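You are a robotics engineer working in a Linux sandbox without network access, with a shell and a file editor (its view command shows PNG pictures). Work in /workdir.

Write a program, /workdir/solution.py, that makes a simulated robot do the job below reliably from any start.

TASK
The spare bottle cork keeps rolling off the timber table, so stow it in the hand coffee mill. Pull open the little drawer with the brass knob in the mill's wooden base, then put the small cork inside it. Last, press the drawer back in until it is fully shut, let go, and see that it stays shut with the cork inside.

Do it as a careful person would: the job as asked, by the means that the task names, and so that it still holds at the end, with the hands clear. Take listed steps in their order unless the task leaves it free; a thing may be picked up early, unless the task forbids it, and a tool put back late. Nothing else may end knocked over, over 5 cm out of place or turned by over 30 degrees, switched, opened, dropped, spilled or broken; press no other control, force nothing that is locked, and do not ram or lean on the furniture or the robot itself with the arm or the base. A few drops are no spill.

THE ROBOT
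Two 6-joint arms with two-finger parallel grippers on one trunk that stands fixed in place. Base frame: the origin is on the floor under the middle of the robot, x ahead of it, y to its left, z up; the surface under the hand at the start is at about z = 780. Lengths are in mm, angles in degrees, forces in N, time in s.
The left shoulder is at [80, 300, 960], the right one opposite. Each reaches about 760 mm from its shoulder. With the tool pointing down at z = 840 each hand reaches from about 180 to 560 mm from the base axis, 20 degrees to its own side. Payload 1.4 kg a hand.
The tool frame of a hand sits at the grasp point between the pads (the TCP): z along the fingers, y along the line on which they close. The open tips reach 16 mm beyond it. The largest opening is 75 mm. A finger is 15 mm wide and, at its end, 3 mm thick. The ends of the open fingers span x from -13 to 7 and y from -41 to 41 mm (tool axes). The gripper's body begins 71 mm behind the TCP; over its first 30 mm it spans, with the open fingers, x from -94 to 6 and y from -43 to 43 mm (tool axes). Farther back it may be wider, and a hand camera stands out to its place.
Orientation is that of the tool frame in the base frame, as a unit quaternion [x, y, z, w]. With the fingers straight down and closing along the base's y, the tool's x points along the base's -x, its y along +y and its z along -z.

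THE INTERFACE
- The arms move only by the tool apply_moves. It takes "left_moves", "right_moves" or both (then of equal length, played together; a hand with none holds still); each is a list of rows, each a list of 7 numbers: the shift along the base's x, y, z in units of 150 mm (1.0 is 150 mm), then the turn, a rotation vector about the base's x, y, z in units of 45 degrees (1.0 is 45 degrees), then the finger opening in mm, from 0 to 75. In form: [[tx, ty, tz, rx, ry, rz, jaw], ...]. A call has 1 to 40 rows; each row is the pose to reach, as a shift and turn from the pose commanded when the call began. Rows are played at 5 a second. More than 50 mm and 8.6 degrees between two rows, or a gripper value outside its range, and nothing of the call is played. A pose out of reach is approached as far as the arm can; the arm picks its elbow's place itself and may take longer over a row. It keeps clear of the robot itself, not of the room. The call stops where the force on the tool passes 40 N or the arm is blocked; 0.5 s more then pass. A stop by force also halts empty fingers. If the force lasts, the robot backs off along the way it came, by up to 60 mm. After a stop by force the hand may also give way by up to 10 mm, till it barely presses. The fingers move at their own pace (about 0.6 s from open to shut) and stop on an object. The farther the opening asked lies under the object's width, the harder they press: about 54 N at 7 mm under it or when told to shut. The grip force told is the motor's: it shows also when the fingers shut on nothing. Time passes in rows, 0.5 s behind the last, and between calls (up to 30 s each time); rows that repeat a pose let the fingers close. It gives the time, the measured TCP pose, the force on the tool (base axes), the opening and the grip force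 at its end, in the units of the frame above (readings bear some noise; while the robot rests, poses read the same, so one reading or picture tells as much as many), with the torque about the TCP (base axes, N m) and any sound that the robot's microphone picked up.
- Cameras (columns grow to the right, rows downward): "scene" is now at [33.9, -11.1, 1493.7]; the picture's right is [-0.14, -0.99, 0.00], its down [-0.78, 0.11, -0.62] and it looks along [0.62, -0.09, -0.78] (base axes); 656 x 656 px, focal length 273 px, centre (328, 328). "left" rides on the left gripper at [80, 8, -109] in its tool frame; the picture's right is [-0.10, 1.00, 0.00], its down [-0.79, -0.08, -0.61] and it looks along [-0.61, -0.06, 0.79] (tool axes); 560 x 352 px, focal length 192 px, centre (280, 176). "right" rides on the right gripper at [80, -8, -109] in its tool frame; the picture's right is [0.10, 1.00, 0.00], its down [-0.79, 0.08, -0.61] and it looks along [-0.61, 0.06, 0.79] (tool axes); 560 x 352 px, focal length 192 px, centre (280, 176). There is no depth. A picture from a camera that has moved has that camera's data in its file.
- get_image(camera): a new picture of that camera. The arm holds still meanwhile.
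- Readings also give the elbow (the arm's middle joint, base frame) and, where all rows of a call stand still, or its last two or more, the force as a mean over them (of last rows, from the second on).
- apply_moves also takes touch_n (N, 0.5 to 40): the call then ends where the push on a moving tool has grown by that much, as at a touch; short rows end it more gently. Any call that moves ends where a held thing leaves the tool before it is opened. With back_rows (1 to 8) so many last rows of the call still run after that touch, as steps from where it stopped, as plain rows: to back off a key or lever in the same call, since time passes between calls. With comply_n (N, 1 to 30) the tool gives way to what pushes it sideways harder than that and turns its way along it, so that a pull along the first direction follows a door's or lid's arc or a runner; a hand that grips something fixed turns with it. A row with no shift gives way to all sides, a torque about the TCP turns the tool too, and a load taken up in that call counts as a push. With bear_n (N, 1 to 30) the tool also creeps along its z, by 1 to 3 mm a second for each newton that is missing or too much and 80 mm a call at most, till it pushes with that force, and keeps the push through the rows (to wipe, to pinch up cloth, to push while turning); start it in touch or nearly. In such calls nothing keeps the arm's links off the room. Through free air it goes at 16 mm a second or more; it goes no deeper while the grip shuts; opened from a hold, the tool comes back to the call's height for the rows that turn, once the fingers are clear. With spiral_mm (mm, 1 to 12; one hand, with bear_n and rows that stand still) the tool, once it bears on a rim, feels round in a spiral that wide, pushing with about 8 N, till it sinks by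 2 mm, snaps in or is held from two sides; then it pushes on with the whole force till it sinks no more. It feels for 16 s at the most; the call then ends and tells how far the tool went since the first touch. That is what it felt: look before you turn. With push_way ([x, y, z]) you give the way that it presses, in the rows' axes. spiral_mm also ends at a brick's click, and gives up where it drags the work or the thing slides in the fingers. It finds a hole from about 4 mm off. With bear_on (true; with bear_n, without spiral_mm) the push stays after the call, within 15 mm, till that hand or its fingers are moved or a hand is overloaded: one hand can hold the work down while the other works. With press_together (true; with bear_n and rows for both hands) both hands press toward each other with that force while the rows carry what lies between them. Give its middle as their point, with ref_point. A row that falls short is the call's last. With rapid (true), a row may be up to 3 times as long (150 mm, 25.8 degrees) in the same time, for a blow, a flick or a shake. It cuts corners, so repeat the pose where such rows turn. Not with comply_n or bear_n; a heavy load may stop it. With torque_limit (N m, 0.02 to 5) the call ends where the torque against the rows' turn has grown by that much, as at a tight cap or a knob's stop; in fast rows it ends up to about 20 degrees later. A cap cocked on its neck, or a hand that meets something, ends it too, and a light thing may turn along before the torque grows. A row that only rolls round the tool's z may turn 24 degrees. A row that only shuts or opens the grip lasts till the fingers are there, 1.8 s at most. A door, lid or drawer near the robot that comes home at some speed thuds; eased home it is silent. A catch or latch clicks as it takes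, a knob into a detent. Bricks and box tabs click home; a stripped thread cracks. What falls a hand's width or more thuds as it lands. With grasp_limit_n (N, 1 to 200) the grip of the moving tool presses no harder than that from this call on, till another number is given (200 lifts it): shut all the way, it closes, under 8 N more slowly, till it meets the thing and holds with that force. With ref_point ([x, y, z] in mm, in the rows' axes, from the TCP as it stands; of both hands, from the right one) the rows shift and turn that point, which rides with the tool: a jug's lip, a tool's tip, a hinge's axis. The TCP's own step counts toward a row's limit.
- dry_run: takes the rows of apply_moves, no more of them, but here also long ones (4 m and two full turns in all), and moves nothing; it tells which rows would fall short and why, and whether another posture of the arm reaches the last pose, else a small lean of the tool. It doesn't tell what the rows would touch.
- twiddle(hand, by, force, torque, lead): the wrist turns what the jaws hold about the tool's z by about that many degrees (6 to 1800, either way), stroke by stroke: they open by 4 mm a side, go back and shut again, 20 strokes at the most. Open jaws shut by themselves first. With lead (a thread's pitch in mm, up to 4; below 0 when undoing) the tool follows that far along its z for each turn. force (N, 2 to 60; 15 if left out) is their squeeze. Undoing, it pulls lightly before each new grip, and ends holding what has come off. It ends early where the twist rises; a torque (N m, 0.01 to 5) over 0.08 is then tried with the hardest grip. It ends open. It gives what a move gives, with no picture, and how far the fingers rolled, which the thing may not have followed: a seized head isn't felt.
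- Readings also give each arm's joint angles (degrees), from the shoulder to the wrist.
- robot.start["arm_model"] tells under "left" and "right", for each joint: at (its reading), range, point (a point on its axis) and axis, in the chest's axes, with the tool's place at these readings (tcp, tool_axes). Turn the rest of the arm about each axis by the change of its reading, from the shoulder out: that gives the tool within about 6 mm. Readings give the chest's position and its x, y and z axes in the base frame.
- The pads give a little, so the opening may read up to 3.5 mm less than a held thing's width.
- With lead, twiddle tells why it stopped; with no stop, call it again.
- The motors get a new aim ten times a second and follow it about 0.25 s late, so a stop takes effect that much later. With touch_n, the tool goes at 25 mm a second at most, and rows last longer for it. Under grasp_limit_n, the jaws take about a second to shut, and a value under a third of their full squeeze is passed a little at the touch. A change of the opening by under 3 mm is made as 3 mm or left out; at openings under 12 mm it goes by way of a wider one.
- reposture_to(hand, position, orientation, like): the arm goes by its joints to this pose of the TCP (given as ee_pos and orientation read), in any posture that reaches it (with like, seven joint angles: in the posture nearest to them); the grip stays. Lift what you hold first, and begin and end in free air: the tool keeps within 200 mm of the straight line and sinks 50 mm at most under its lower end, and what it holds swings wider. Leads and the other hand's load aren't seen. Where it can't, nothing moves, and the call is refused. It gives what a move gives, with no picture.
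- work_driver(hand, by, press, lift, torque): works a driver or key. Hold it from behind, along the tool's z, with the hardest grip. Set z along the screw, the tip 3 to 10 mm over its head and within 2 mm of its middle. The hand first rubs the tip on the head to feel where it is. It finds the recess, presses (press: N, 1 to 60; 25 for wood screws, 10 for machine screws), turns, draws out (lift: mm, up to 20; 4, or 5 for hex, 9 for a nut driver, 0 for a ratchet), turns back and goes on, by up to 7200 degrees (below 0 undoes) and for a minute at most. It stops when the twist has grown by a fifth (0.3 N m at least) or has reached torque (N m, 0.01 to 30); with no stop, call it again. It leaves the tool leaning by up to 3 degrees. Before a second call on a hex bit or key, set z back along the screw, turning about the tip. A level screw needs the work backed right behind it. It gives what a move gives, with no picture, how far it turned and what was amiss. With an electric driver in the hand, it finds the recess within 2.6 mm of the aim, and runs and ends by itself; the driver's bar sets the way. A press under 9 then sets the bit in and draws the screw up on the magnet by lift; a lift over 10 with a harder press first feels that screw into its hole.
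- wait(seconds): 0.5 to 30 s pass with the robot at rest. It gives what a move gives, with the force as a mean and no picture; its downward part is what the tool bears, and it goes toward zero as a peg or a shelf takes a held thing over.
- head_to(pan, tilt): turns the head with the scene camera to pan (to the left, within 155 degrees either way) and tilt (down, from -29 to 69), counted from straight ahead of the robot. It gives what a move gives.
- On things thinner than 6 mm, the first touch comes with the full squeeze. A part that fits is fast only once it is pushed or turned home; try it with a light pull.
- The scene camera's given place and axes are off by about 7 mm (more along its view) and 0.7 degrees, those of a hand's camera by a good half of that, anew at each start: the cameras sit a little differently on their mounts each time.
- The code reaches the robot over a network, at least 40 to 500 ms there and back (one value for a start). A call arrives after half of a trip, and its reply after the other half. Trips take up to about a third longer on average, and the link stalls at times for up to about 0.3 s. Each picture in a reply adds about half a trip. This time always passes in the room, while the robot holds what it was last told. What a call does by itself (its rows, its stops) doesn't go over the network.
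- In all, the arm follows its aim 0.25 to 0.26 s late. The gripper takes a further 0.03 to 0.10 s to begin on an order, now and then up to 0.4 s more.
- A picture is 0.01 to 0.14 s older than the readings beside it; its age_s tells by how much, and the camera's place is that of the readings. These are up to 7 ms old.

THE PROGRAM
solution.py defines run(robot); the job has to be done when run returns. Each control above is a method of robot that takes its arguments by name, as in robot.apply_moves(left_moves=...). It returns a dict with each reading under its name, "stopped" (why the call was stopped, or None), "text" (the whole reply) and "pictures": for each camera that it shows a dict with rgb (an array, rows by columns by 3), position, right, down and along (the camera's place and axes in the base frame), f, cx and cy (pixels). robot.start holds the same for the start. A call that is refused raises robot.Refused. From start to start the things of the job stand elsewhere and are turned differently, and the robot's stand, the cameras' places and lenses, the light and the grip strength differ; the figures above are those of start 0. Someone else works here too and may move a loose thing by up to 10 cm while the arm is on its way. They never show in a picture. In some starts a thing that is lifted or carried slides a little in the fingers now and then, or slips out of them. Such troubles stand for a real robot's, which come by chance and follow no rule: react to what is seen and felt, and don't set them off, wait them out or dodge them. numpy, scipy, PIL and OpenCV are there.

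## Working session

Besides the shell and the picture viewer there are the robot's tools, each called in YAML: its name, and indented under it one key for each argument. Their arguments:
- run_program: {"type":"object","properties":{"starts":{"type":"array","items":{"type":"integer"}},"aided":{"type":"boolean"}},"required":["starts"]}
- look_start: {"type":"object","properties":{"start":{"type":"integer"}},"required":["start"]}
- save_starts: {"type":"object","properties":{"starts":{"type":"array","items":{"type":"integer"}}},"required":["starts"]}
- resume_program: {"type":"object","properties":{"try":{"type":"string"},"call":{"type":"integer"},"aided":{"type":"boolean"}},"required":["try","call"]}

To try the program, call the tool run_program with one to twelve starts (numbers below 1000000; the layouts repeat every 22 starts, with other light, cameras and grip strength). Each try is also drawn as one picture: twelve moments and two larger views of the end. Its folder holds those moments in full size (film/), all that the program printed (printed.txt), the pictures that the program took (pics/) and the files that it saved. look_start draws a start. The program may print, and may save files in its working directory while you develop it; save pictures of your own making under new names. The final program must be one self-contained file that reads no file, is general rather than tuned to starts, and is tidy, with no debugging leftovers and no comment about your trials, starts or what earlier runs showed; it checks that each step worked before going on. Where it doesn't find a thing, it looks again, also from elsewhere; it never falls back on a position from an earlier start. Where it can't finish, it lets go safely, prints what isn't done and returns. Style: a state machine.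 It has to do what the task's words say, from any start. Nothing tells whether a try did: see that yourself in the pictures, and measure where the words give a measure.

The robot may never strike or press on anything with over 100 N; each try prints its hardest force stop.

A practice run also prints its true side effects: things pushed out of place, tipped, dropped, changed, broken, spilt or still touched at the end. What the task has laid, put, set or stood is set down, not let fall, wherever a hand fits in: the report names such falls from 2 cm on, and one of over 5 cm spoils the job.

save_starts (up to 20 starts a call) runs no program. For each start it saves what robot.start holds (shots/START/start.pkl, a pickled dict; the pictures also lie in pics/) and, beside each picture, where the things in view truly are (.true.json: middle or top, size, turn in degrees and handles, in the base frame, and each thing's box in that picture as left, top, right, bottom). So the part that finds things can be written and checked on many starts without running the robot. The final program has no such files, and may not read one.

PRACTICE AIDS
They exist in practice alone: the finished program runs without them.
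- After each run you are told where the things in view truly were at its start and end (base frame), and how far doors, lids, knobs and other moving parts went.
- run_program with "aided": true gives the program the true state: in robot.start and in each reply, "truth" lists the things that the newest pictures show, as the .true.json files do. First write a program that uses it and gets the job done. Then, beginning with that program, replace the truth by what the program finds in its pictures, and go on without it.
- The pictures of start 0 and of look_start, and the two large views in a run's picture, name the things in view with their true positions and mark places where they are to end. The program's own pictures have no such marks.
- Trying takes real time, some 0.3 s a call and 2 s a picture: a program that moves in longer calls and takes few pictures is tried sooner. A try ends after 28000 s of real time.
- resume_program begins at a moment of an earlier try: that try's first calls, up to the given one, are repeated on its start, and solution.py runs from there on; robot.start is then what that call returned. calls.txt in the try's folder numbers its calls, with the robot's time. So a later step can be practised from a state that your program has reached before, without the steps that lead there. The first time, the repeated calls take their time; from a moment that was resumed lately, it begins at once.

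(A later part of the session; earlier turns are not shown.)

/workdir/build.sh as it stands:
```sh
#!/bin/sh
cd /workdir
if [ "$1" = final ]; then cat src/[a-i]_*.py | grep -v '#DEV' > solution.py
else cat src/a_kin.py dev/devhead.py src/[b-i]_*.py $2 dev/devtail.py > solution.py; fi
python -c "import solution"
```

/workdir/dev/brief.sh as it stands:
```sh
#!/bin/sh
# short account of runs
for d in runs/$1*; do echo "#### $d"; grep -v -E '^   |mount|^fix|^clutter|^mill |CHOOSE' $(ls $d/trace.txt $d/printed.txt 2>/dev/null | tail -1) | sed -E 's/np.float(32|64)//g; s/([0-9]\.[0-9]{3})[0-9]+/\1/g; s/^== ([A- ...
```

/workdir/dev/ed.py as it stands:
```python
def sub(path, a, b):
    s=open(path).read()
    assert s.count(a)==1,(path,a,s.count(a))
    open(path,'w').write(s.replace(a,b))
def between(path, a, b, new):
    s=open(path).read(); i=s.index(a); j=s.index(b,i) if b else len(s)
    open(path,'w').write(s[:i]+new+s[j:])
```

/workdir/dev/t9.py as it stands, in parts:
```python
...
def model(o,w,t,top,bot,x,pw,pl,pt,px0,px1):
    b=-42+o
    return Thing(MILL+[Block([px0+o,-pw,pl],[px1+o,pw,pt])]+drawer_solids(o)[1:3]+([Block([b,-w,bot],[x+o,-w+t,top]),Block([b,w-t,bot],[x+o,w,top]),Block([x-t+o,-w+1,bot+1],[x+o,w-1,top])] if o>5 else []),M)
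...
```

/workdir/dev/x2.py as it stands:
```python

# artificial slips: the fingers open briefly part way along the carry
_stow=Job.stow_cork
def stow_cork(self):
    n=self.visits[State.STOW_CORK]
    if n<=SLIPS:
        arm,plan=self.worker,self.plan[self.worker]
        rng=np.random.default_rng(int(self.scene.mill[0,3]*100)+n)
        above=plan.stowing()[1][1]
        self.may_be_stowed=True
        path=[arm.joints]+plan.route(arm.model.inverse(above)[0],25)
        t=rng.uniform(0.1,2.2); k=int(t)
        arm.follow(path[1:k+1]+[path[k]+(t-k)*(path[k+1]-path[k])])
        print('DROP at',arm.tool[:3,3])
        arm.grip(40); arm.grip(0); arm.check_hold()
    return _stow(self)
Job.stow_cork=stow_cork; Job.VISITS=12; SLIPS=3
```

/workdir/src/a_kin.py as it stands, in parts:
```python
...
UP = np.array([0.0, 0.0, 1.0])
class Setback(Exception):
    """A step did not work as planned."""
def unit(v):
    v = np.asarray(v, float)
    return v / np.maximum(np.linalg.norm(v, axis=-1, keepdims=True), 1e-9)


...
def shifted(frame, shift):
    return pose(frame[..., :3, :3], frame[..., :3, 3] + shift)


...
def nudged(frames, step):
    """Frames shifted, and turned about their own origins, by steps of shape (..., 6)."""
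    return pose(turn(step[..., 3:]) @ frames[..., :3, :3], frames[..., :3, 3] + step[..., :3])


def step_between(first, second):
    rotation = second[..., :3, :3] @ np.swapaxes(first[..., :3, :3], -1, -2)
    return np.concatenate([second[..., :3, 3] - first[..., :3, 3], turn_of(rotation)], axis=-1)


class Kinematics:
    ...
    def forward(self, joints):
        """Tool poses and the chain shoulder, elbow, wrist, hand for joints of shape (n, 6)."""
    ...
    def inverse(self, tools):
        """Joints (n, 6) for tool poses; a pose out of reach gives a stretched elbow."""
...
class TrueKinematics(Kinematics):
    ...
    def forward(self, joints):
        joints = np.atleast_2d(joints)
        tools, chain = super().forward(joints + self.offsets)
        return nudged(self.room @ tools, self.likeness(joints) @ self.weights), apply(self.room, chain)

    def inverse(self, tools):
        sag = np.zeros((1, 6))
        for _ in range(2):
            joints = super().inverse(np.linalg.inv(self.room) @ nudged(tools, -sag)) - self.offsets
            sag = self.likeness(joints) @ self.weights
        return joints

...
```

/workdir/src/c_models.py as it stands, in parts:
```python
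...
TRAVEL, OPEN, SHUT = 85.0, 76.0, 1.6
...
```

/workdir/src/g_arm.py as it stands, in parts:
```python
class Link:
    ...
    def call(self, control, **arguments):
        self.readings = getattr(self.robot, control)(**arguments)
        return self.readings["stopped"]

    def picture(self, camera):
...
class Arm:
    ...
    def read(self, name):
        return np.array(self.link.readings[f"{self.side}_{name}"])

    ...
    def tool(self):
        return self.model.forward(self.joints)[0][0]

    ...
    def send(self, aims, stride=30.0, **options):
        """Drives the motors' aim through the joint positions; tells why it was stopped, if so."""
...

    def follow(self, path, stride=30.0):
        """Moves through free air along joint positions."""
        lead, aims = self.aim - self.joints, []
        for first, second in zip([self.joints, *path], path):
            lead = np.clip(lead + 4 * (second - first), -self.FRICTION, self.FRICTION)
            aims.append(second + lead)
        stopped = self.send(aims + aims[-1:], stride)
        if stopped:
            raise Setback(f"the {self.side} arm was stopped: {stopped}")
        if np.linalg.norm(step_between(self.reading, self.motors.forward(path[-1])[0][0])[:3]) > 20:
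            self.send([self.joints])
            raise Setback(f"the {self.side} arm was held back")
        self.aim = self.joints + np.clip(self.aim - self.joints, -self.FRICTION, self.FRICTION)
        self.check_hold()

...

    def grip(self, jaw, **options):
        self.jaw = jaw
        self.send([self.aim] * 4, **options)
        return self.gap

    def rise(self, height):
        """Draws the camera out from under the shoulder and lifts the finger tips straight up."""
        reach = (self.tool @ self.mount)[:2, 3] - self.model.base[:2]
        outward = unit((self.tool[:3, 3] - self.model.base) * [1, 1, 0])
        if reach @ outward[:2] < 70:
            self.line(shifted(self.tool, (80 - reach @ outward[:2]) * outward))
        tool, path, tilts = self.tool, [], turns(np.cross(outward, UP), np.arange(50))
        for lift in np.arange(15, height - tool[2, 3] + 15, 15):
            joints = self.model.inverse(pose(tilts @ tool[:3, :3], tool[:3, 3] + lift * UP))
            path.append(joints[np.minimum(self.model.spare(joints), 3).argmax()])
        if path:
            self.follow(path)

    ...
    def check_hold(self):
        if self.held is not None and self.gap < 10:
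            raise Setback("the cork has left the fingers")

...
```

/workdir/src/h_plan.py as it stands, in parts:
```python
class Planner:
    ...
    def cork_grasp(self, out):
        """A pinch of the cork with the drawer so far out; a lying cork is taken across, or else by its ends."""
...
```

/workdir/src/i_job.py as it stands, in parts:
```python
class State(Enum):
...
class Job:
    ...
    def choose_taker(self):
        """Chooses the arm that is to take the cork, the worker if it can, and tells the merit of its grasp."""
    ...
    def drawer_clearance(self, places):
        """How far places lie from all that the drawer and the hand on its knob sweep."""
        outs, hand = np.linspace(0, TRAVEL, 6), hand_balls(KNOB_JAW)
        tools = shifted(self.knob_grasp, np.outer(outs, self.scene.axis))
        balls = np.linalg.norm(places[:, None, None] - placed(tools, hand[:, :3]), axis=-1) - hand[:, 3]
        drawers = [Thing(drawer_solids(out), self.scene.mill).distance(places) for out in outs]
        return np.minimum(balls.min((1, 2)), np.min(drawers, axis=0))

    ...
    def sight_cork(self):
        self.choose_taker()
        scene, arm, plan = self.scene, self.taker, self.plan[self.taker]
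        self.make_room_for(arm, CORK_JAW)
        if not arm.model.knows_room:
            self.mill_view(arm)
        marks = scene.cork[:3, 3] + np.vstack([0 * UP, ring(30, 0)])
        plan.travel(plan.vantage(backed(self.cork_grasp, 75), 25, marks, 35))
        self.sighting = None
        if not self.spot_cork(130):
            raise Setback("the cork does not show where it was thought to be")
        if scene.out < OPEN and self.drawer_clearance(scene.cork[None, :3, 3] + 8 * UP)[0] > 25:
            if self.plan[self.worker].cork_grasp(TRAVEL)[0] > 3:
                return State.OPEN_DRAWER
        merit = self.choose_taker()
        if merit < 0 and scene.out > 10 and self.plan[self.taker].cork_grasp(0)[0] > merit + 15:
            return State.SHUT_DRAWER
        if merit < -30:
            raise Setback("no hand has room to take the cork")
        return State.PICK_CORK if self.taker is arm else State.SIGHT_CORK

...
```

```bash
cd /workdir && python - <<'EOF'
exec(open('dev/ed.py').read())
f='src/g_arm.py'
sub(f,'''        self.readings = getattr(self.robot, control)(**arguments)
        return self.readings["stopped"]
''','''        """Uses a control and tells why it ended early, if it did."""
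        self.readings = getattr(self.robot, control)(**arguments)
        return self.readings["stopped"] or ("out of reach" if "out of reach" in self.readings["text"] else None)
''')
between(f,'''    def follow(self''','''    def grip(self''','''    def drive(self, path, stride):
        """Moves along joint positions, and goes slack if the hand stays far behind."""
        lead, aims = np.clip(self.aim - self.joints, -self.FRICTION, self.FRICTION), []
        for first, second in zip([self.joints, *path], path):
            lead = np.clip(lead + 4 * (second - first), -self.FRICTION, self.FRICTION)
            aims.append(second + lead)
        stopped = self.send(aims + aims[-1:], stride)
        if stopped:
            raise Setback(f"the {self.side} arm was stopped: {stopped}")
        if np.linalg.norm(step_between(self.reading, self.motors.forward(path[-1])[0][0])[:3]) > 20:
            self.send([self.joints])
            self.aim = self.joints
            raise Setback(f"the {self.side} arm was held back")
        self.check_hold()

    def follow(self, path):
        """Moves through free air, where the joints come to rest within their friction of the aim."""
        self.drive(path, 30.0)
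        self.aim = self.joints + np.clip(self.aim - self.joints, -self.FRICTION, self.FRICTION)

    def line(self, goal, stride=12.0, exact=False):
        """Moves the tool straight to a pose and, if asked, closes in on it to within 3 mm."""
        step = step_between(self.tool, goal)
        shares = np.linspace(0, 1, int(np.linalg.norm(step) / (0.9 * stride)) + 2)[1:, None]
        path = self.model.inverse(nudged(self.tool, shares * step))
        self.drive(list(path), stride)
        for _ in range(5 if exact else 0):
            print('   line err', step_between(self.tool, goal))  #DEV
            if np.linalg.norm(step_between(self.tool, goal)[:3]) < 3:
                break
            self.drive([path[-1]], stride)

''')
sub(f,'''        reach = (self.tool @ self.mount)[:2, 3] - self.model.base[:2]
        outward = unit((self.tool[:3, 3] - self.model.base) * [1, 1, 0])
        if reach @ outward[:2] < 70:
            self.line(shifted(self.tool, (80 - reach @ outward[:2]) * outward))
''','''        outward = unit((self.tool[:3, 3] - self.model.base) * [1, 1, 0])
        reach = ((self.tool @ self.mount)[:3, 3] - self.model.base) @ outward
        if reach < 90:
            self.line(shifted(self.tool, (96 - reach) * outward))
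''')
EOF
./build.sh dev; dev/brief.sh 014 48 | grep -v -A1 start45 | cut -c1-1100 | head -20; grep -h "plan.*stowing" runs/014*/trace.txt;  python dev/corks.py '014*'
```

```text
#### runs/014_start11
RAISE_ARMS|SURVEY|cork candidates [(0.63, [506.0, -74.0], 1), (0.1|SIGHT_CORK|drawer out 0.0 0.617 0.594|cork seen 6.6 [ -2. -10.  -1.] [0. 0. 1.] [506.1|PICK_CORK|cork seen 6.8 [-3. -5. -1.] [0. 0. 1.] [503.8 -8|cork seen 7.6 [-0.  1.  1.] [0. 0. 1.] [500.8 -8|SET_CORK_DOWN|SIGHT_CORK|cork seen 8.6 [ 2. -6. -3.] [0. 0. 1.] [512.1 -5|OPEN_DRAWER|drawer out 0.5 0.548 0.585|CHECK_OPEN|drawer out 83.5 0.592 0.512|SIGHT_CORK|cork seen 9.3 [3. 2. 0.] [0. 0. 1.] [513.9 -61.1|PICK_CORK|cork seen 8.2 [-1.  1.  2.] [0. 0. 1.] [517.2 -5|cork seen 7.2 [-2.  4. -1.] [0. 0. 1.] [516.6 -5|STOW_CORK|LOOK_IN_DRAWER|drawer out 84.5 0.610 0.572|tray change 0.928|SHUT_DRAWER|drawer out 0.0 0.598 0.641|CHECK_SHUT|drawer out -0.25 0.645 0.552|RETIRE|
#### runs/014_start15
RAISE_ARMS|SURVEY|cork candidates [(0.69, [588.0, -142.0], 1), (0.|SIGHT_CORK|drawer out 0.5 0.626 0.543|cork seen 13.1 [ 5. -2. -7.] [0. 0. 1.] [ 588.  |PICK_CORK|cork seen 13.1 [ 2.  2. -1.] [0. 0. 1.] [ 593.  |cork seen 12.4 [ 3.  1. -1.] [0. 0. 1.] [ 595.3 |SET_CORK_DOWN|SIGHT_CORK|drawer out 0.25 0.658 0.632|cork seen 5.6 [-1.  4.  8.] [0. 0. 1.] [501.6  2|OPEN_DRAWER|drawer out 0.25 0.553 0.590|CHECK_OPEN|drawer out 84.75 0.601 0.569|SIGHT_CORK|cork seen 5.6 [ 3. -4. -2.] [0. 0. 1.] [500.3  2|PICK_CORK|cork seen 8.0 [-0. -0.  2.] [0. 0. 1.] [503.5  2|cork seen 8.9 [-3.  2.  2.] [0. 0. 1.] [503.   2|STOW_CORK|LOOK_IN_DRAWER|drawer out 84.5 0.598 0.562|tray change 0.853|SHUT_DRAWER|drawer out 0.25 0.566 0.651|CHECK_SHUT|drawer out 0.0 0.582 0.617|RETIRE|
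#### runs/014_start16
RAISE_ARMS|SURVEY|cork candidates [(0.7, [597.0, 111.0], 1), (0.24|SIGHT_CORK|drawer out -0.25 0.451 0.579|cork seen 5.9 [ 3.  6. -2.] [0. 0. 1.] [597.  11|PICK_CORK|cork seen 9.1 [-2.  5.  3.] [0. 0. 1.] [599.8 11|cork seen 10.2 [-0.  2.  1.] [0. 0. 1.] [597.7 1|SET_CORK_DOWN|SIGHT_CORK|cork seen 5.9 [ 2.  0. -6.] [0. 0. 1.] [464.5 12|OPEN_DRAWER|drawer out 0.0 0.508 0.563|CHECK_OPEN|drawer out 83.25 0.700 0.424|SIGHT_CORK|cork seen 7.7 [-2. -2. -2.] [0. 0. 1.] [467.  12|PICK_CORK|cork seen 6.5 [3. 2. 1.] [0. 0. 1.] [465.2 126.5|cork seen 4.9 [-1. -0.  2.] [0. 0. 1.] [468.2 12|STOW_CORK|LOOK_IN_DRAWER|drawer out 82.5 0.617 0.433|tray change 0.791|SHUT_DRAWER|drawer out 0.0 0.570 0.578|CHECK_SHUT|drawer out 0.25 0.509 0.546|RETIRE|
#### runs/014_start18
RAISE_ARMS|SURVEY|cork candidates [(0.55, [509.0, -27.0], 1), (0.2|SIGHT_CORK|drawer out 0.5 0.558 0.586|cork seen 5.6 [ 18. -10.  -3.] [0. 0. 1.] [509. |OPEN_DRAWER|drawer out 0.0 0.524 0.565|CHECK_OPEN|drawer out 84.25 0.595 0.373|SIGHT_CORK|cork seen 3.8 [ 0. -1. -0.] [0. 0. 1.] [527.5 -3|PICK_CORK|cork seen 8.4 [-2.  2.  2.] [0. 0. 1.] [527.7 -3|cork seen 8.7 [0. 0. 0.] [0. 0. 1.] [525.4 -36.8|STOW_CORK|LOOK_IN_DRAWER|drawer out 84.0 0.580 0.474|tray change 0.922|SHUT_DRAWER|drawer out -2.0 0.538 0.633|CHECK_SHUT|drawer out 0.5 0.532 0.639|RETIRE|
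#### runs/014_start19
RAISE_ARMS|SURVEY|cork candidates [(0.61, [527.0, 89.0], 1), (0.31|SIGHT_CORK|drawer out -0.25 0.518 0.626|cork seen 3.9 [ 7. -8. -4.] [0. 0. 1.] [526.9  8|PICK_CORK|cork seen 3.7 [ 6. 11.  5.] [0. 0. 1.] [533.4  8|cork seen 9.2 [ 2. -1.  1.] [0. 0. 1.] [539.2  9|SET_CORK_DOWN|SIGHT_CORK|cork seen 5.3 [ 0. -1. -6.] [0. 0. 1.] [455.7 11|OPEN_DRAWER|drawer out 0.5 0.503 0.645|CHECK_OPEN|drawer out 84.0 0.550 0.452|SIGHT_CORK|cork seen 6.0 [-9. -3. -0.] [0. 0. 1.] [455.9 11|PICK_CORK|cork seen 8.5 [ 1. -3.  1.] [0. 0. 1.] [446.8 10|cork seen 9.8 [ 0. -0.  1.] [0. 0. 1.] [447.5 10|STOW_CORK|LOOK_IN_DRAWER|drawer out 83.25 0.536 0.421|tray change 1.021|SHUT_DRAWER|drawer out -1.25 0.554 0.568|CHECK_SHUT|drawer out 0.0 0.584 0.633|RETIRE|
#### runs/014_start21
RAISE_ARMS|SURVEY|cork candidates [(0.57, [472.0, 128.0], 1), (0.2|SIGHT_CORK|drawer out 0.5 0.671 0.589|cork seen 5.4 [ 2.  2. -9.] [0. 0. 1.] [472.1 12|OPEN_DRAWER|drawer out 0.0 0.681 0.546|CHECK_OPEN|drawer out 80.25 0.505 0.500|SIGHT_CORK|cork seen 4.8 [2. 2. 4.] [0. 0. 1.] [474.2 130.2|PICK_CORK|cork seen 8.1 [-0.  5. -1.] [0. 0. 1.] [476.1 13|cork seen 6.3 [-5. -4.  4.] [0. 0. 1.] [475.9 13|STOW_CORK|LOOK_IN_DRAWER|drawer out 80.5 0.492 0.519|tray change 1.033|SHUT_DRAWER|drawer out 0.25 0.621 0.543|CHECK_SHUT|drawer out -1.75 0.520 0.543|RETIRE|
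#### runs/014_start22
RAISE_ARMS|SURVEY|cork candidates [(0.49, [470.0, 42.0], 1), (0.18|SIGHT_CORK|drawer out 0.25 0.576 0.641|cork seen 8.7 [ 7. -1. -8.] [0. 0. 1.] [469.9  4|OPEN_DRAWER|drawer out 0.0 0.547 0.564|CHECK_OPEN|drawer out 84.75 0.610 0.433|SIGHT_CORK|cork seen 3.7 [-7. -1.  7.] [0. 0. 1.] [477.3  4|PICK_CORK|cork seen 9.8 [ 4.  3. -6.] [0. 0. 1.] [470.5  4|cork seen 7.1 [-4.  0.  5.] [0. 0. 1.] [474.3  4|STOW_CORK|LOOK_IN_DRAWER|drawer out 85.75 0.612 0.481|tray change 0.844|SHUT_DRAWER|drawer out 0.25 0.559 0.543|CHECK_SHUT|drawer out -0.5 0.451 0.564|RETIRE|
#### runs/014_start32
RAISE_ARMS|raise_arms: the right arm was held back|RECOVER|RAISE_ARMS|raise_arms: the right arm was held back|RECOVER|RAISE_ARMS|SURVEY|cork candidates [(0.55, [75.0, -565.0], 1), (0.1|SIGHT_CORK|drawer out 0.75 0.725 0.539|cork seen 8.9 [  9. -17.  -1.] [0. 0. 1.] [  75.|OPEN_DRAWER|drawer out 0.0 0.680 0.626|CHECK_OPEN|drawer out 83.75 0.723 0.482|SIGHT_CORK|cork seen 6.9 [ 2.  2. -1.] [0. 0. 1.] [  84.1 -|PICK_CORK|cork seen 9.5 [ 9. -2. -5.] [0. 0. 1.] [  85.8 -|cork seen 7.7 [-8.  0.  6.] [0. 0. 1.] [  94.4 -|STOW_CORK|LOOK_IN_DRAWER|drawer out 84.0 0.702 0.484|tray change 0.667|SHUT_DRAWER|drawer out 0.25 0.690 0.526|CHECK_SHUT|drawer out 0.5 0.641 0.544|RETIRE|
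#### runs/014_start45
RAISE_ARMS|SURVEY|cork candidates [(0.59, [477.0, 84.0], 1), (0.15|SIGHT_CORK|drawer out 0.25 0.608 0.697|cork seen 9.3 [27. 11. -1.] [0. 0. 1.] [477.1  8|PICK_CORK|cork seen 8.6 [-3. -4.  7.] [0. 0. 1.] [503.8  9|cork seen 6.9 [-3. -5.  1.] [0. 0. 1.] [500.6  9|SET_CORK_DOWN|SIGHT_CORK|cork seen 7.7 [ 0.  0. -7.] [0. 0. 1.] [463.   3|OPEN_DRAWER|drawer out -0.25 0.551 0.697|CHECK_OPEN|drawer out 79.25 0.541 0.533|SIGHT_CORK|cork seen 7.1 [ 3.  0. -4.] [0. 0. 1.] [463.1  3|PICK_CORK|cork seen 8.5 [-1.  2.  4.] [0. 0. 1.] [466.1  3|cork seen 11.3 [ 1. -0.  1.] [0. 0. 1.] [465.   |STOW_CORK|stow_cork: the left arm was held back|RECOVER|LOOK_IN_DRAWER|look_in_drawer: the left arm was held back|RECOVER|LOOK_IN_DRAWER|look_in_drawer: the left arm was held back|RECOVER|LOOK_IN_DRAWER|look_in_drawer: the left arm was held back|RECOVER|LOOK_IN_DRAWER|look_in_drawer: the left arm was held back|RECOVER|LOOK_IN_DRAWER|look_in_drawer: the left arm was held back|RECOVER|LOOK_IN_DRAWER|look_in_drawer: the left arm was held back|RECOVER|LOOK_IN_DRAWER|look_in_drawer: the left arm was held back|RECO
#### runs/014_start7
RAISE_ARMS|SURVEY|cork candidates [(0.52, [511.0, 140.0], 1), (0.1|SIGHT_CORK|drawer out -2.5 0.515 0.615|cork seen 11.1 [ 8.  1. -6.] [0. 0. 1.] [511.  1|OPEN_DRAWER|drawer out 0.0 0.558 0.573|CHECK_OPEN|drawer out 85.0 0.553 0.367|SIGHT_CORK|cork seen 5.1 [-11.  -4.   3.] [0. 0. 1.] [519. |PICK_CORK|cork seen 7.7 [2. 1. 3.] [0. 0. 1.] [508.  137.2|cork seen 8.3 [-0. -0.  0.] [0. 0. 1.] [509.6 13|STOW_CORK|LOOK_IN_DRAWER|drawer out 83.0 0.595 0.403|tray change 0.848|SHUT_DRAWER|drawer out 0.25 0.561 0.574|CHECK_SHUT|drawer out -0.5 0.561 0.615|RETIRE|
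   plan left stowing 2.1 [ 33.    6.5 -67.6  91.7 -10.   19.5  24.5] [ 20.   56.8  58.5  32.9 107.1  -2.3]
   plan left stowing 1.6 [ 39.4  -0.6 -68.2 100.6  -3.3  20.2  25.8] [ 18.9  52.7  70.4  18.5 102.1  -5.4]
   plan left stowing 2.5 [ 33.4   7.3 -66.4  90.5  -4.1  20.5   7.4] [ 16.1  46.3  79.9  25.1 106.  -12.3]
   plan left stowing 2.5 [ 36.3   7.4 -67.8  91.   -6.2   8.1  30. ] [ 24.9  64.7  44.9  39.  111.   -0.6]
   plan left stowing 1.8 [ 29.8  10.4 -69.6  90.5  -3.9   6.6  28.5] [ 15.7  51.1  71.   35.  108.3  -3.4]
   plan left stowing 2.3 [ 40.7   1.2 -62.1  92.   -0.1   8.   29.1] [ 13.3  47.1  80.2  10.9  98.3 -17.9]
   plan left stowing 1.7 [ 38.2  -1.9 -61.9 100.5  -1.5  22.6  14.1] [ 28.4  65.9  43.6  34.1 104.7  -6.5]
   plan right stowing 1.7 [ 22.3  11.4 -75.   91.7 -14.7   0.   19.5] [-74.   21.6 116.7  16.1  84.5  30.4]
   plan left stowing -0.9 [ 32.5   8.5 -64.   86.2  -9.6  28.6  11.5] [ 25.2  58.8  57.8  41.7 108.3  -8.4]
   plan left stowing 2.3 [ 41.5   5.2 -68.5  94.4   1.7   2.9  19.4] [ 20.7  53.2  69.7  17.3 110.5  -1.7]
   plan left stowing 1.6 [ 37.8   3.  -63.6  91.4  -2.8   5.7  27.5] [ 18.3  57.6  60.2  29.3 102.8 -12.7]
```

View /workdir/dev/m1.png

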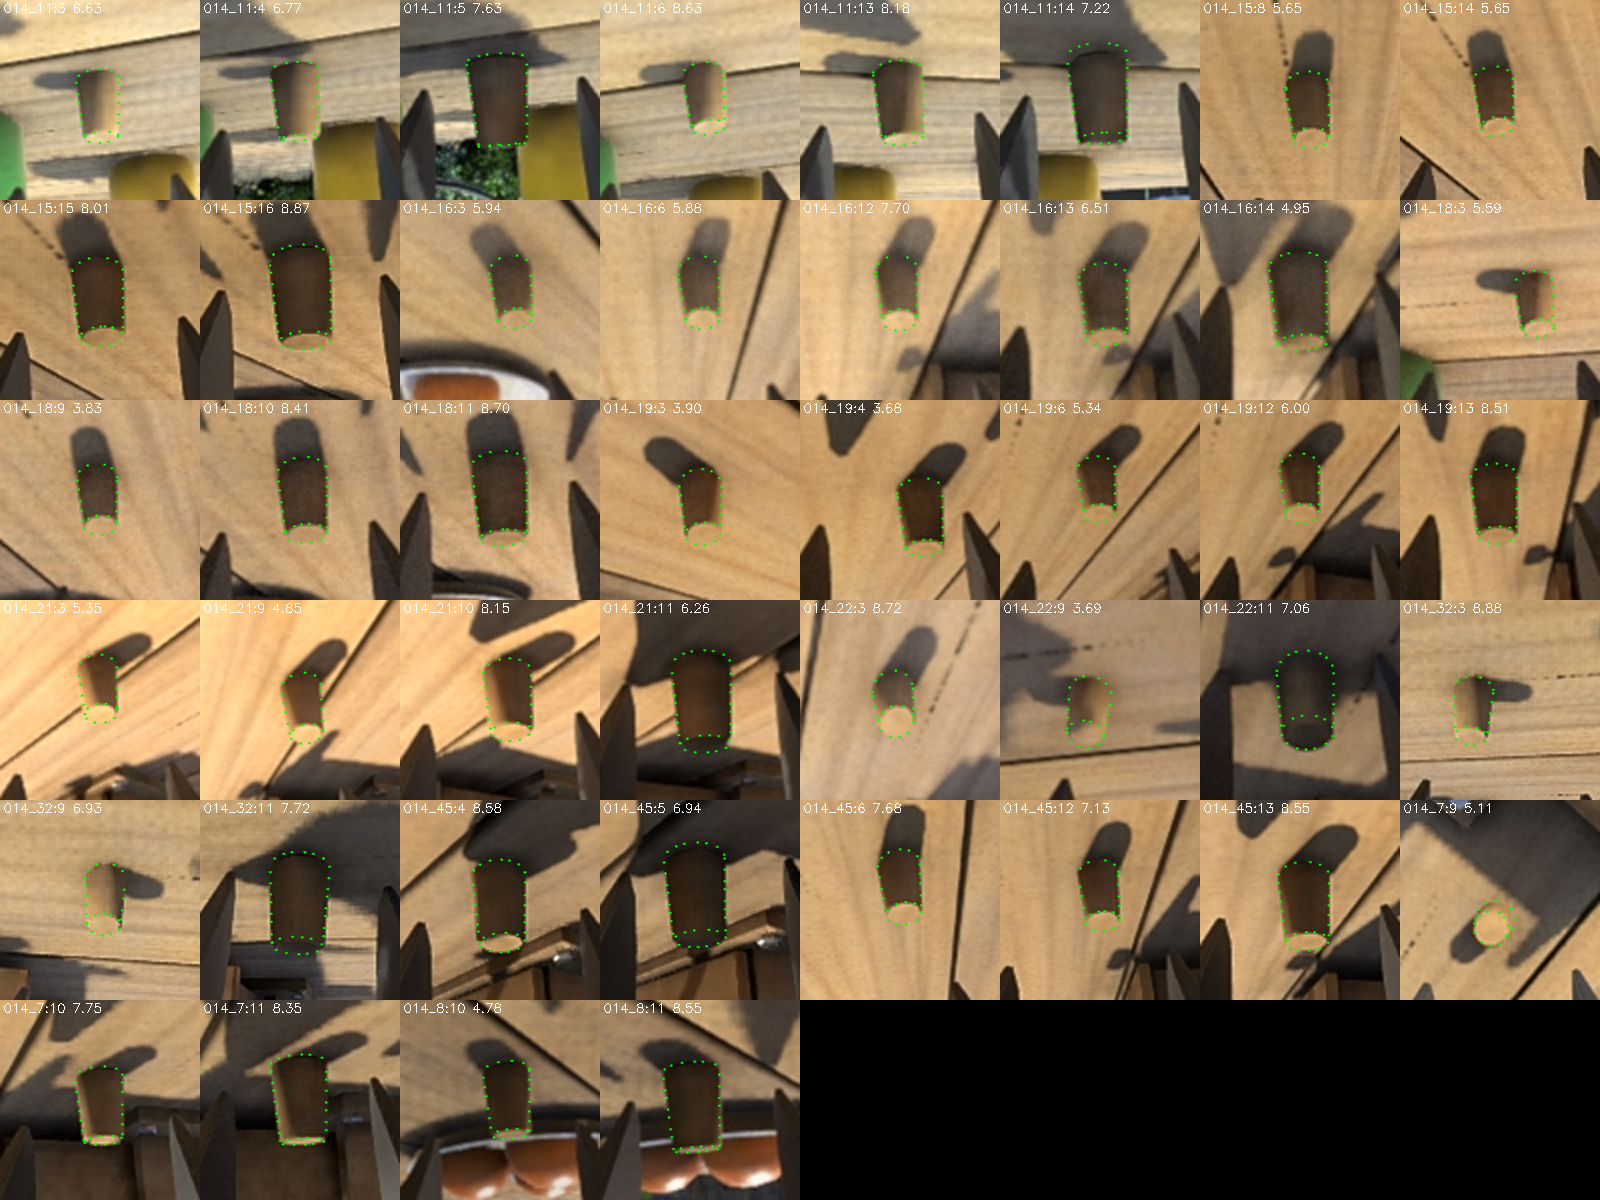

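```bash
cd /workdir && python - <<'EOF'
exec(open('dev/ed.py').read())
f='src/i_job.py'
between(f,"        if scene.out < OPEN and self.drawer_clearance(","        if merit < 0 and",'''        merit = self.choose_taker()
        if scene.out < OPEN and self.drawer_clearance(scene.cork[None, :3, 3] + 8 * UP)[0] > 25:
            if self.plan[self.taker].cork_grasp(TRAVEL)[0] > min(3, merit - 6):
                return State.OPEN_DRAWER
''')
sub('dev/x2.py','Job.VISITS=12; SLIPS=3','Job.VISITS=20; SLIPS=2')
EOF
./build.sh dev dev/x2.py
```

```text
(no output)
```

run_program:
  starts: [5,9,14,10,18,21]
  aided: true

```text
start 5: the program ran to its end; ended at 584 s after 238 calls; force stops 0; side effects: none; picture: runs/015_start5/film.png
truly, at the start (base frame, mm): coffee mill drawer middle [630.0, 220.0, 818.0], slid to 0.0 (shut 0.0, open 85.0); cork middle [513.0, 111.0, 795.0], turned -95.0 degrees; coffee mill drawer top [630.0, 242.0, 798.0], turned 0.0 degrees; juice jug middle [390.0, 228.0, 865.0], turned 90.0 degrees; enamel mug middle [454.0, -126.0, 820.0], turned -104.0 degrees; coffee mill grind screw middle [630.0, 197.0, 896.0], turned to -0.0 degrees (shut 0.0, open 120.0); enamel mug middle [339.0, 17.0, 820.0], turned -126.0 degrees; orange half middle [636.0, -58.0, 804.0], turned 0.0 degrees; coffee mill crank middle [709.0, 250.0, 957.0], turned to -0.0 degrees (shut 0.0, open 360.0); enamel plate middle [658.0, -20.0, 789.0], turned 0.0 degrees; orange half middle [636.0, 18.0, 804.0], turned 0.0 degrees; orange half middle [702.0, -20.0, 804.0], turned 0.0 degrees
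truly, at the end (base frame, mm): coffee mill drawer middle [630.0, 220.0, 818.0], slid to 0.0 (shut 0.0, open 85.0); juice jug middle [390.0, 228.0, 865.0], turned 90.0 degrees
truly, parts that move: coffee mill drawer slides from 0 (shut) to 85 (open) mm: 0 at the start, 0 to 85 on the way, 0 at the end; coffee mill grind screw turns from 0 (shut) to 120 (open) degrees: -0 at the start, -0 to -0 on the way, -0 at the end; coffee mill crank turns from 0 (shut) to 360 (open) degrees: -0 at the start, -0 to -0 on the way, -0 at the end; citrus press ram slides from 0 (shut) to 60 (open) mm: -0 at the start, -0 to -0 on the way, -0 at the end; citrus press lever turns from 0 (shut) to 100 (open) degrees: -0 at the start, -0 to -0 on the way, -0 at the end
stow_cork: the cork has left the fingers
sight_cork: the cork does not show where it was thought to be
sight_cork: the cork does not show where it was thought to be
sight_cork: the cork does not show where it was thought to be
pick_cork: the cork is not placed as it seemed
sight_cork: the cork does not show where it was thought to be
stow_cork: the cork has left the fingers

start 9: the program ran to its end; ended at 303 s after 137 calls; force stops 0; side effects: none; picture: runs/015_start9/film.png
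truly, at the start (base frame, mm): coffee mill drawer middle [630.0, 120.0, 818.0], slid to 0.0 (shut 0.0, open 85.0); cork middle [510.0, -73.0, 795.0], turned 131.0 degrees; enamel mug middle [411.0, -252.0, 820.0], turned -126.0 degrees; juice jug middle [390.0, 128.0, 865.0], turned 90.0 degrees; enamel mug middle [526.0, -395.0, 820.0], turned -104.0 degrees; coffee mill grind screw middle [630.0, 97.0, 896.0], turned to -0.0 degrees (shut 0.0, open 120.0); orange half middle [708.0, -327.0, 804.0], turned 0.0 degrees; orange half middle [708.0, -251.0, 804.0], turned 0.0 degrees; enamel plate middle [730.0, -289.0, 789.0], turned 0.0 degrees; coffee mill crank middle [709.0, 150.0, 957.0], turned to -0.0 degrees (shut 0.0, open 360.0); orange half middle [774.0, -289.0, 804.0], turned 0.0 degrees
truly, at the end (base frame, mm): coffee mill drawer middle [630.0, 120.0, 818.0], slid to 0.0 (shut 0.0, open 85.0); cork middle [649.0, 142.0, 807.0], turned -90.0 degrees; enamel mug middle [526.0, -395.0, 820.0], turned -104.0 degrees; enamel mug middle [411.0, -252.0, 820.0], turned -126.0 degrees
truly, parts that move: coffee mill drawer slides from 0 (shut) to 85 (open) mm: 0 at the start, 0 to 85 on the way, 0 at the end; coffee mill grind screw turns from 0 (shut) to 120 (open) degrees: -0 at the start, -0 to -0 on the way, -0 at the end; coffee mill crank turns from 0 (shut) to 360 (open) degrees: -0 at the start, -0 to -0 on the way, -0 at the end; citrus press ram slides from 0 (shut) to 60 (open) mm: -0 at the start, -0 to -0 on the way, -0 at the end; citrus press lever turns from 0 (shut) to 100 (open) degrees: -0 at the start, -0 to -0 on the way, -0 at the end
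stow_cork: the cork has left the fingers
stow_cork: the cork has left the fingers

start 14: the program ran to its end; ended at 648 s after 262 calls; force stops 0; side effects: spare cork was dropped, not set down; cork was let fall 16 cm into its place; picture: runs/015_start14/film.png
truly, at the start (base frame, mm): coffee mill drawer middle [630.0, 220.0, 818.0], slid to 0.0 (shut 0.0, open 85.0); cork middle [569.0, 127.0, 795.0], turned -50.0 degrees; coffee mill drawer top [630.0, 242.0, 798.0], turned 0.0 degrees; juice jug middle [390.0, 228.0, 865.0], turned 90.0 degrees; enamel mug middle [526.0, -169.0, 820.0], turned -104.0 degrees; enamel mug middle [411.0, -26.0, 820.0], turned -126.0 degrees; coffee mill grind screw middle [630.0, 197.0, 896.0], turned to -0.0 degrees (shut 0.0, open 120.0); coffee mill crank middle [709.0, 250.0, 957.0], turned to -0.0 degrees (shut 0.0, open 360.0); orange half middle [708.0, -101.0, 804.0], turned 0.0 degrees; enamel plate middle [730.0, -63.0, 789.0], turned 0.0 degrees; orange half middle [708.0, -25.0, 804.0], turned 0.0 degrees
truly, at the end (base frame, mm): coffee mill drawer middle [630.0, 220.0, 818.0], slid to 0.0 (shut 0.0, open 85.0); cork middle [548.0, 122.0, 789.0], turned 30.0 degrees; juice jug middle [390.0, 228.0, 865.0], turned 90.0 degrees
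truly, parts that move: coffee mill drawer slides from 0 (shut) to 85 (open) mm: 0 at the start, 0 to 85 on the way, 0 at the end; coffee mill grind screw turns from 0 (shut) to 120 (open) degrees: -0 at the start, -0 to -0 on the way, -0 at the end; coffee mill crank turns from 0 (shut) to 360 (open) degrees: -0 at the start, -0 to -0 on the way, -0 at the end; citrus press ram slides from 0 (shut) to 60 (open) mm: -0 at the start, -0 to -0 on the way, -0 at the end; citrus press lever turns from 0 (shut) to 100 (open) degrees: -0 at the start, -0 to -0 on the way, -0 at the end
check_open: the hand's camera does not make out the open drawer
stow_cork: the cork has left the fingers
sight_cork: the cork does not show where it was thought to be
sight_cork: the cork does not show where it was thought to be
sight_cork: the cork does not show where it was thought to be
sight_cork: the cork does not show where it was thought to be
pick_cork: the fingers missed the cork
sight_cork: the cork does not show where it was thought to be
sight_cork: the cork does not show where it was thought to be
sight_cork: the cork does not show where it was thought to be
pick_cork: the cork is not placed as it seemed
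pick_cork: the place of the cork is out of view
sight_cork: the cork does not show where it was thought to be
sight_cork: the cork does not show where it was thought to be
sight_cork: the cork does not show where it was thought to be
sight_cork: the cork does not show where it was thought to be
Not done: the cork is not in the drawer.

start 10: the program ran to its end; ended at 804 s after 310 calls; force stops 0; side effects: mug green was pushed out of place; spare cork was dropped, not set down; cork was let fall 9 cm into its place; picture: runs/015_start10/film.png
truly, at the start (base frame, mm): coffee mill drawer middle [270.0, -680.0, 818.0], slid to 0.0 (shut 0.0, open 85.0); cork middle [72.0, -578.0, 795.0], turned -125.0 degrees; juice jug middle [278.0, -440.0, 865.0], turned 0.0 degrees; coffee mill grind screw middle [247.0, -680.0, 896.0], turned to -0.0 degrees (shut 0.0, open 120.0)
truly, at the end (base frame, mm): coffee mill drawer middle [185.0, -680.0, 818.0], slid to 85.0 (shut 0.0, open 85.0); coffee mill grind screw middle [247.0, -680.0, 896.0], turned to -0.0 degrees (shut 0.0, open 120.0); coffee mill crank middle [300.0, -759.0, 957.0], turned to -0.0 degrees (shut 0.0, open 360.0); juice jug middle [278.0, -440.0, 865.0], turned 0.0 degrees; citrus press ram middle [270.0, -970.0, 1006.0], slid to -0.0 (shut 0.0, open 60.0)
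truly, parts that move: coffee mill drawer slides from 0 (shut) to 85 (open) mm: 0 at the start, 0 to 85 on the way, 85 at the end; coffee mill grind screw turns from 0 (shut) to 120 (open) degrees: -0 at the start, -0 to -0 on the way, -0 at the end; coffee mill crank turns from 0 (shut) to 360 (open) degrees: -0 at the start, -0 to -0 on the way, -0 at the end; citrus press ram slides from 0 (shut) to 60 (open) mm: -0 at the start, -0 to -0 on the way, -0 at the end; citrus press lever turns from 0 (shut) to 100 (open) degrees: -0 at the start, -0 to -0 on the way, -0 at the end; power station power key slides from 0 (shut) to 4 (open) mm: -0 at the start, -0 to -0 on the way, -0 at the end
stow_cork: the cork has left the fingers
sight_cork: the cork does not show where it was thought to be
sight_cork: no hand has room to take the cork
sight_cork: the cork does not show where it was thought to be
sight_cork: the cork does not show where it was thought to be
sight_cork: the cork does not show where it was thought to be
sight_cork: the cork does not show where it was thought to be
sight_cork: the cork does not show where it was thought to be
sight_cork: no hand has room to take the cork
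pick_cork: the fingers missed the cork
sight_cork: the cork does not show where it was thought to be
sight_cork: the cork does not show where it was thought to be
sight_cork: the cork does not show where it was thought to be
sight_cork: the cork does not show where it was thought to be
sight_cork: no hand has room to take the cork
Not done: the cork is not in the drawer.
Not done: the drawer is not seen to be shut.

start 18: the program ran to its end; ended at 333 s after 136 calls; force stops 0; side effects: none; picture: runs/015_start18/film.png
truly, at the start (base frame, mm): coffee mill drawer middle [630.0, 170.0, 818.0], slid to 0.0 (shut 0.0, open 85.0); cork middle [528.0, -20.0, 795.0], turned -83.0 degrees; coffee mill drawer top [630.0, 192.0, 798.0], turned 0.0 degrees; enamel mug middle [526.0, -265.0, 820.0], turned -104.0 degrees; juice jug middle [390.0, 178.0, 865.0], turned 90.0 degrees; enamel mug middle [411.0, -122.0, 820.0], turned -126.0 degrees; coffee mill grind screw middle [630.0, 147.0, 896.0], turned to -0.0 degrees (shut 0.0, open 120.0); coffee mill crank middle [709.0, 200.0, 957.0], turned to -0.0 degrees (shut 0.0, open 360.0); orange half middle [708.0, -197.0, 804.0], turned 0.0 degrees; orange half middle [708.0, -121.0, 804.0], turned 0.0 degrees; enamel plate middle [730.0, -159.0, 789.0], turned 0.0 degrees; orange half middle [774.0, -159.0, 804.0], turned 0.0 degrees
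truly, at the end (base frame, mm): coffee mill drawer middle [630.0, 170.0, 818.0], slid to 0.0 (shut 0.0, open 85.0); juice jug middle [390.0, 178.0, 865.0], turned 90.0 degrees; enamel mug middle [526.0, -265.0, 820.0], turned -104.0 degrees
truly, parts that move: coffee mill drawer slides from 0 (shut) to 85 (open) mm: 0 at the start, 0 to 85 on the way, 0 at the end; coffee mill grind screw turns from 0 (shut) to 120 (open) degrees: -0 at the start, -0 to -0 on the way, -0 at the end; coffee mill crank turns from 0 (shut) to 360 (open) degrees: -0 at the start, -0 to -0 on the way, -0 at the end; citrus press ram slides from 0 (shut) to 60 (open) mm: -0 at the start, -0 to -0 on the way, -0 at the end; citrus press lever turns from 0 (shut) to 100 (open) degrees: -0 at the start, -0 to -0 on the way, -0 at the end
stow_cork: the cork has left the fingers
stow_cork: the cork has left the fingers
pick_cork: the cork no longer shows where it was

start 21: the program ran to its end; ended at 234 s after 108 calls; force stops 0; side effects: none; picture: runs/015_start21/film.png
truly, at the start (base frame, mm): coffee mill drawer middle [630.0, 270.0, 818.0], slid to 0.0 (shut 0.0, open 85.0); cork middle [469.0, 131.0, 795.0], turned -136.0 degrees; enamel mug middle [526.0, -232.0, 820.0], turned -104.0 degrees; enamel mug middle [411.0, -89.0, 820.0], turned -126.0 degrees; juice jug middle [390.0, 278.0, 865.0], turned 90.0 degrees; orange half middle [708.0, -164.0, 804.0], turned 0.0 degrees; orange half middle [708.0, -88.0, 804.0], turned 0.0 degrees; enamel plate middle [730.0, -126.0, 789.0], turned 0.0 degrees; orange half middle [774.0, -126.0, 804.0], turned 0.0 degrees
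truly, at the end (base frame, mm): coffee mill drawer middle [630.0, 270.0, 818.0], slid to 0.0 (shut 0.0, open 85.0); juice jug middle [390.0, 278.0, 865.0], turned 90.0 degrees
truly, parts that move: coffee mill drawer slides from 0 (shut) to 85 (open) mm: 0 at the start, 0 to 84.5 on the way, 0 at the end; coffee mill grind screw turns from 0 (shut) to 120 (open) degrees: -0 at the start, -0 to -0 on the way, -0 at the end; coffee mill crank turns from 0 (shut) to 360 (open) degrees: -0 at the start, -0 to -0 on the way, -0 at the end; citrus press ram slides from 0 (shut) to 60 (open) mm: -0 at the start, -0 to -0 on the way, -0 at the end; citrus press lever turns from 0 (shut) to 100 (open) degrees: -0 at the start, -0 to -0 on the way, -0 at the end
check_open: the hand's camera does not make out the open drawer
stow_cork: the cork has left the fingers
stow_cork: the cork has left the fingers
```

```bash
cd /workdir && sed -i "s/|CHOOSE'/|CHOOSE|^drawer out|RAISE|SURVEY'/" dev/brief.sh && dev/brief.sh 015 34 | sed 's/_CORK//g; s/_DRAWER//g; s/cork //g' | cut -c1-1500
```

```text
#### runs/015_start10
candidates [(0.59, [68.0, -56|SIGHT|seen 2.4 [  3. -14.   3.] [0.|OPEN|CHECK_OPEN|SIGHT|seen 4.3 [ 1. -4.  0.] [0. 0.|PICK|seen 10.0 [ 1.  2. -1.] [0. 0|seen 8.9 [-6.  0.  4.] [0. 0.|STOW|DROP at [  77.5 -616.4  899.7]|stow_cork: the has left the f|RECOVER|LOOK_IN|tray change 0.006|SEEK|candidates [(0.22, [149.0, -7|SIGHT|seen -0.8 [-0. -7.  1.] [ 0. |sight_cork: the does not show|RECOVER|SEEK|candidates [(0.17, [-1.0, -91|SIGHT|seen 1.6 [ 2.  3. -2.] [ 0.3 |sight_cork: no hand has room to ta|RECOVER|SEEK|candidates [(0.24, [143.0, -7|SIGHT|seen 0.4 [-18.  12.   3.] [0.|SHUT|SIGHT|seen -1.7 [  7. 116.  -6.] [ |sight_cork: the does not show|RECOVER|SEEK|candidates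 [(0.15, [-200.0, -|SIGHT|seen -1.0 [56. -2. -3.] [ 1. |sight_cork: the does not show|RECOVER|SEEK|candidates [(0.15, [328.0, -5|SIGHT|seen 1.2 [ 81. -47.  -1.] [-0|OPEN|CHECK_OPEN|SIGHT|seen -2.1 [-109.   49.    0.]|sight_cork: the does not show|RECOVER|SEEK|candidates [(0.24, [-7.0, -70|SIGHT|seen 0.7 [125. -11.   6.] [0.|SHUT|SIGHT|seen -3.4 [-108.   -2.   -1.]|sight_cork: the does not show|RECOVER|SEEK|candidates [(0.15, [232.0, -4|SIGHT|seen 1.1 [106. -57.  -3.] [ 0|OPEN|CHECK_OPEN|SIGHT|seen -0.9 [ 1. -8. -8.] [-0.1|sight_cork: the does not show|RECOVER|SEEK|candidates [(0.15, [160.0, -6|SIGHT|seen 1.9 [ 81. -44.  -1.] [ 0|sight_cork: no hand has room to ta|RECOVER|SEEK|candidates [(0.19, [128.0, -6|SIGHT|seen 5.7 [23. 63. -5.] [-0.2 |PICK|seen 3.3 [ 7. -2.  1.] [-0.5 |seen 8.6 [-3. -0.  2.] [-0.5 |pick_cork: th
#### runs/015_start14
candidates [(0.41, [558.0, 10|SIGHT|seen 7.0 [-3. -1. -3.] [0. 0.|PICK|seen 6.8 [-1. -3. -1.] [0. 0.|seen 4.6 [0. 1. 0.] [0. 0. 1.|SET_DOWN|SIGHT|seen 3.3 [-5. -4.  3.] [0. 0.|OPEN|CHECK_OPEN|check_open: the hand's camera does|RECOVER|CHECK_OPEN|SIGHT|seen 10.0 [-2. -6. -1.] [0. 0|PICK|seen 6.7 [0. 1. 0.] [0. 0. 1.|seen 9.5 [-1. -3. -0.] [0. 0.|STOW|DROP at [495.9 114.5 961.2]|stow_cork: the has left the f|RECOVER|LOOK_IN|tray change 0.005|SEEK|candidates [(0.15, [384.0, 15|SIGHT|seen -0.4 [  5. -98.  -6.] [-|sight_cork: the does not show|RECOVER|SEEK|candidates [(0.15, [384.0, 30|SIGHT|seen -0.4 [-84.  96.  -9.] [-|sight_cork: the does not show|RECOVER|SEEK|candidates [(0.23, [375.0, -5|SIGHT|seen -0.4 [-44. -10.  -1.] [0|sight_cork: the does not show|RECOVER|SEEK|candidates [(0.15, [456.0, 30|SIGHT|seen -0.0 [113. -42.  -8.] [ |sight_cork: the does not show|RECOVER|SEEK|candidates [(0.15, [456.0, 25|SIGHT|seen 0.5 [ 28. -68.  -3.] [0.|PICK|seen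 0.5 [4. 2. 3.] [ 0.  0. |seen -9.8 [-24.  29.  -2.] [ |pick_cork: the fingers missed the |RECOVER|SEEK|candidates [(0.15, [480.0, 32|SIGHT|seen -4.5 [ 77. -42.  -4.] [0|sight_cork: the does not show|RECOVER|SEEK|candidates [(0.15, [504.0, 29|SIGHT|seen -4.1 [-93. -37.  -2.] [0|sight_cork: the does not show|RECOVER|SEEK|candidates [(0.16, [639.0, 67|SIGHT|seen 2.4 [ 46. -25.   4.] [0.|SHUT|SIGHT|seen -0.1 [69. 91. -9.] [ 1. |sight_cork: the does not show|RECOVER|SEEK|candidates [(0.25, [528.0, 10|SIGHT|seen 0.3 [-7. -3. -5.] [ 0.1 |OP
#### runs/015_start18
candidates [(0.56, [509.0, -2|SIGHT|seen 0.2 [19. -9. -3.] [0. 0.|OPEN|CHECK_OPEN|SIGHT|seen 3.8 [-2. -3.  1.] [0. 0.|PICK|seen 7.9 [ 5.  3. -2.] [0. 0.|seen 8.3 [-2.  1.  2.] [0. 0.|STOW|DROP at [557.2  22.1 936. ]|stow_cork: the has left the f|RECOVER|LOOK_IN|tray change 0.010|SEEK|candidates [(0.4, [521.0, -11|SIGHT|seen 4.6 [ 15. -26.  -6.] [-0|PICK|seen 7.3 [ 3. -1.  0.] [-0.9 |seen 8.7 [-3.  8.  4.] [-0.8 |STOW|DROP at [578.3  61.2 931.4]|stow_cork: the has left the f|RECOVER|LOOK_IN|tray change 0.014|SEEK|candidates [(0.4, [317.0, 33.|SIGHT|seen 3.5 [ 13. -13.  -9.] [ 0|PICK|seen -1.8 [2. 4. 1.] [ 0.6  0|pick_cork: the no longer show|RECOVER|SIGHT|seen 2.9 [-7. 10.  5.] [ 0.6 |PICK|seen 4.4 [11. -3. -1.] [ 0.6 |seen 4.4 [-3. -3.  0.] [ 0.6 |STOW|LOOK_IN|tray change 0.909|SHUT|CHECK_SHUT|RETIRE|
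#### runs/015_start21
candidates [(0.53, [475.0, 12|SIGHT|seen 4.4 [ 2. -1. -8.] [0. 0.|OPEN|CHECK_OPEN|check_open: the hand's camera does|RECOVER|CHECK_OPEN|SIGHT|seen 12.0 [3. 9. 2.] [0. 0. 1|PICK|seen 10.1 [-2.  2.  2.] [0. 0|seen 10.1 [-3. -2.  1.] [0. 0|STOW|DROP at [571.  155.6 921.5]|stow_cork: the has left the f|RECOVER|LOOK_IN|tray change 0.007|SEEK|candidates [(0.49, [481.0, 23|SIGHT|seen 1.5 [10. 10.  3.] [-0.8 |PICK|seen 7.0 [-1.  1. -5.] [-0.9 |seen 7.8 [-1. -1. -0.] [-0.8 |STOW|DROP at [581.8 208.5 949.3]|stow_cork: the has left the f|RECOVER|LOOK_IN|tray change 1.092|SHUT|CHECK_SHUT|RETIRE|
#### runs/015_start5
candidates [(0.56, [526.0, 11|SIGHT|seen 4.5 [ 9. -7. -4.] [0. 0.|OPEN|CHECK_OPEN|SIGHT|seen 7.0 [ 7.  6. -2.] [0. 0.|PICK|seen 6.6 [-3.  3.  3.] [0. 0.|seen 7.4 [-2.  1.  1.] [0. 0.|STOW|DROP at [541.6 118.  857.6]|stow_cork: the has left the f|RECOVER|LOOK_IN|tray change 0.007|SEEK|candidates [(0.15, [408.0, 16|SIGHT|seen -1.7 [53. 39. -9.] [0. 0|sight_cork: the does not show|RECOVER|SEEK|candidates [(0.17, [259.0, 38|SIGHT|seen -1.6 [ 22. -92.  -6.] [-|sight_cork: the does not show|RECOVER|SEEK|candidates [(0.15, [512.0, 28|SIGHT|seen -0.0 [ 89. -62.  -4.] [ |sight_cork: the does not show|RECOVER|SEEK|candidates [(0.15, [528.0, 28|SIGHT|seen 2.3 [113. -63.   5.] [0.|PICK|seen 4.2 [14.  4. -8.] [ 1.  |pick_cork: the is not placed |RECOVER|SEEK|candidates [(0.15, [392.0, 80|SIGHT|seen -0.4 [-40. 115.  -7.] [-|sight_cork: the does not show|RECOVER|SEEK|candidates [(0.15, [504.0, 28|SIGHT|seen 9.7 [122. -32.  -8.] [-1|SHUT|SIGHT|seen 6.3 [ 2. 13. -7.] [-1.  |PICK|seen 4.1 [-0.  1.  5.] [-1.  |seen 3.9 [ 1.  2. -1.] [-1.  |SET_DOWN|SIGHT|seen 4.6 [ -0. -17.  -1.] [-1|OPEN|CHECK_OPEN|SIGHT|seen 6.1 [1. 3. 2.] [-1.  -0.|PICK|seen 7.8 [-2.  1.  2.] [-1.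  |seen 5.7 [-0. -0.  1.] [-1.  |STOW|DROP at [562.8 111.  995.2]|stow_cork: the has left the f|RECOVER|LOOK_IN|tray change 0.019|SEEK|candidates [(0.21, [526.0, 23|SIGHT|seen 3.7 [ 7. 12.  8.] [ 0.2 |PICK|seen 2.1 [ -2. -16.  -9.] [ 0|seen 14.1 [-3.  2.  0.] [ 0. |STOW|LOOK_IN|tray change 0.867|SHUT|CHECK_SHUT|RETIRE|
#### runs/015_start9
candidates [(0.72, [502.0, -7|SIGHT|seen 8.4 [ 24.  -3. -14.] [0.|OPEN|CHECK_OPEN|SIGHT|seen 8.3 [ 5. -4.  1.] [0. 0.|PICK|seen 13.8 [-2. -1.  1.] [0. 0|seen 7.0 [-8. -1.  4.] [0. 0.|STOW|DROP at [581.7 -26.1 954.7]|stow_cork: the has left the f|RECOVER|LOOK_IN|tray change 0.007|SEEK|candidates [(0.59, [574.0, -5|SIGHT|seen 4.9 [11.  0. -3.] [ 0.1 |PICK|seen 3.5 [-2.  1. -0.] [ 0.  |seen 6.0 [ 1.  2. -1.] [ 0.1 |STOW|DROP at [600.3 -66.8 871.8]|stow_cork: the has left the f|RECOVER|LOOK_IN|tray change 0.007|SEEK|candidates [(0.57, [601.0, -8|SIGHT|seen 8.6 [ 0. -8.  3.] [-0.9 |PICK|seen 3.4 [ 12.   7. -10.] [-0|seen 8.3 [-1.  0. -0.] [-0.9 |STOW|LOOK_IN|tray change 0.727|SHUT|CHECK_SHUT|RETIRE|
```

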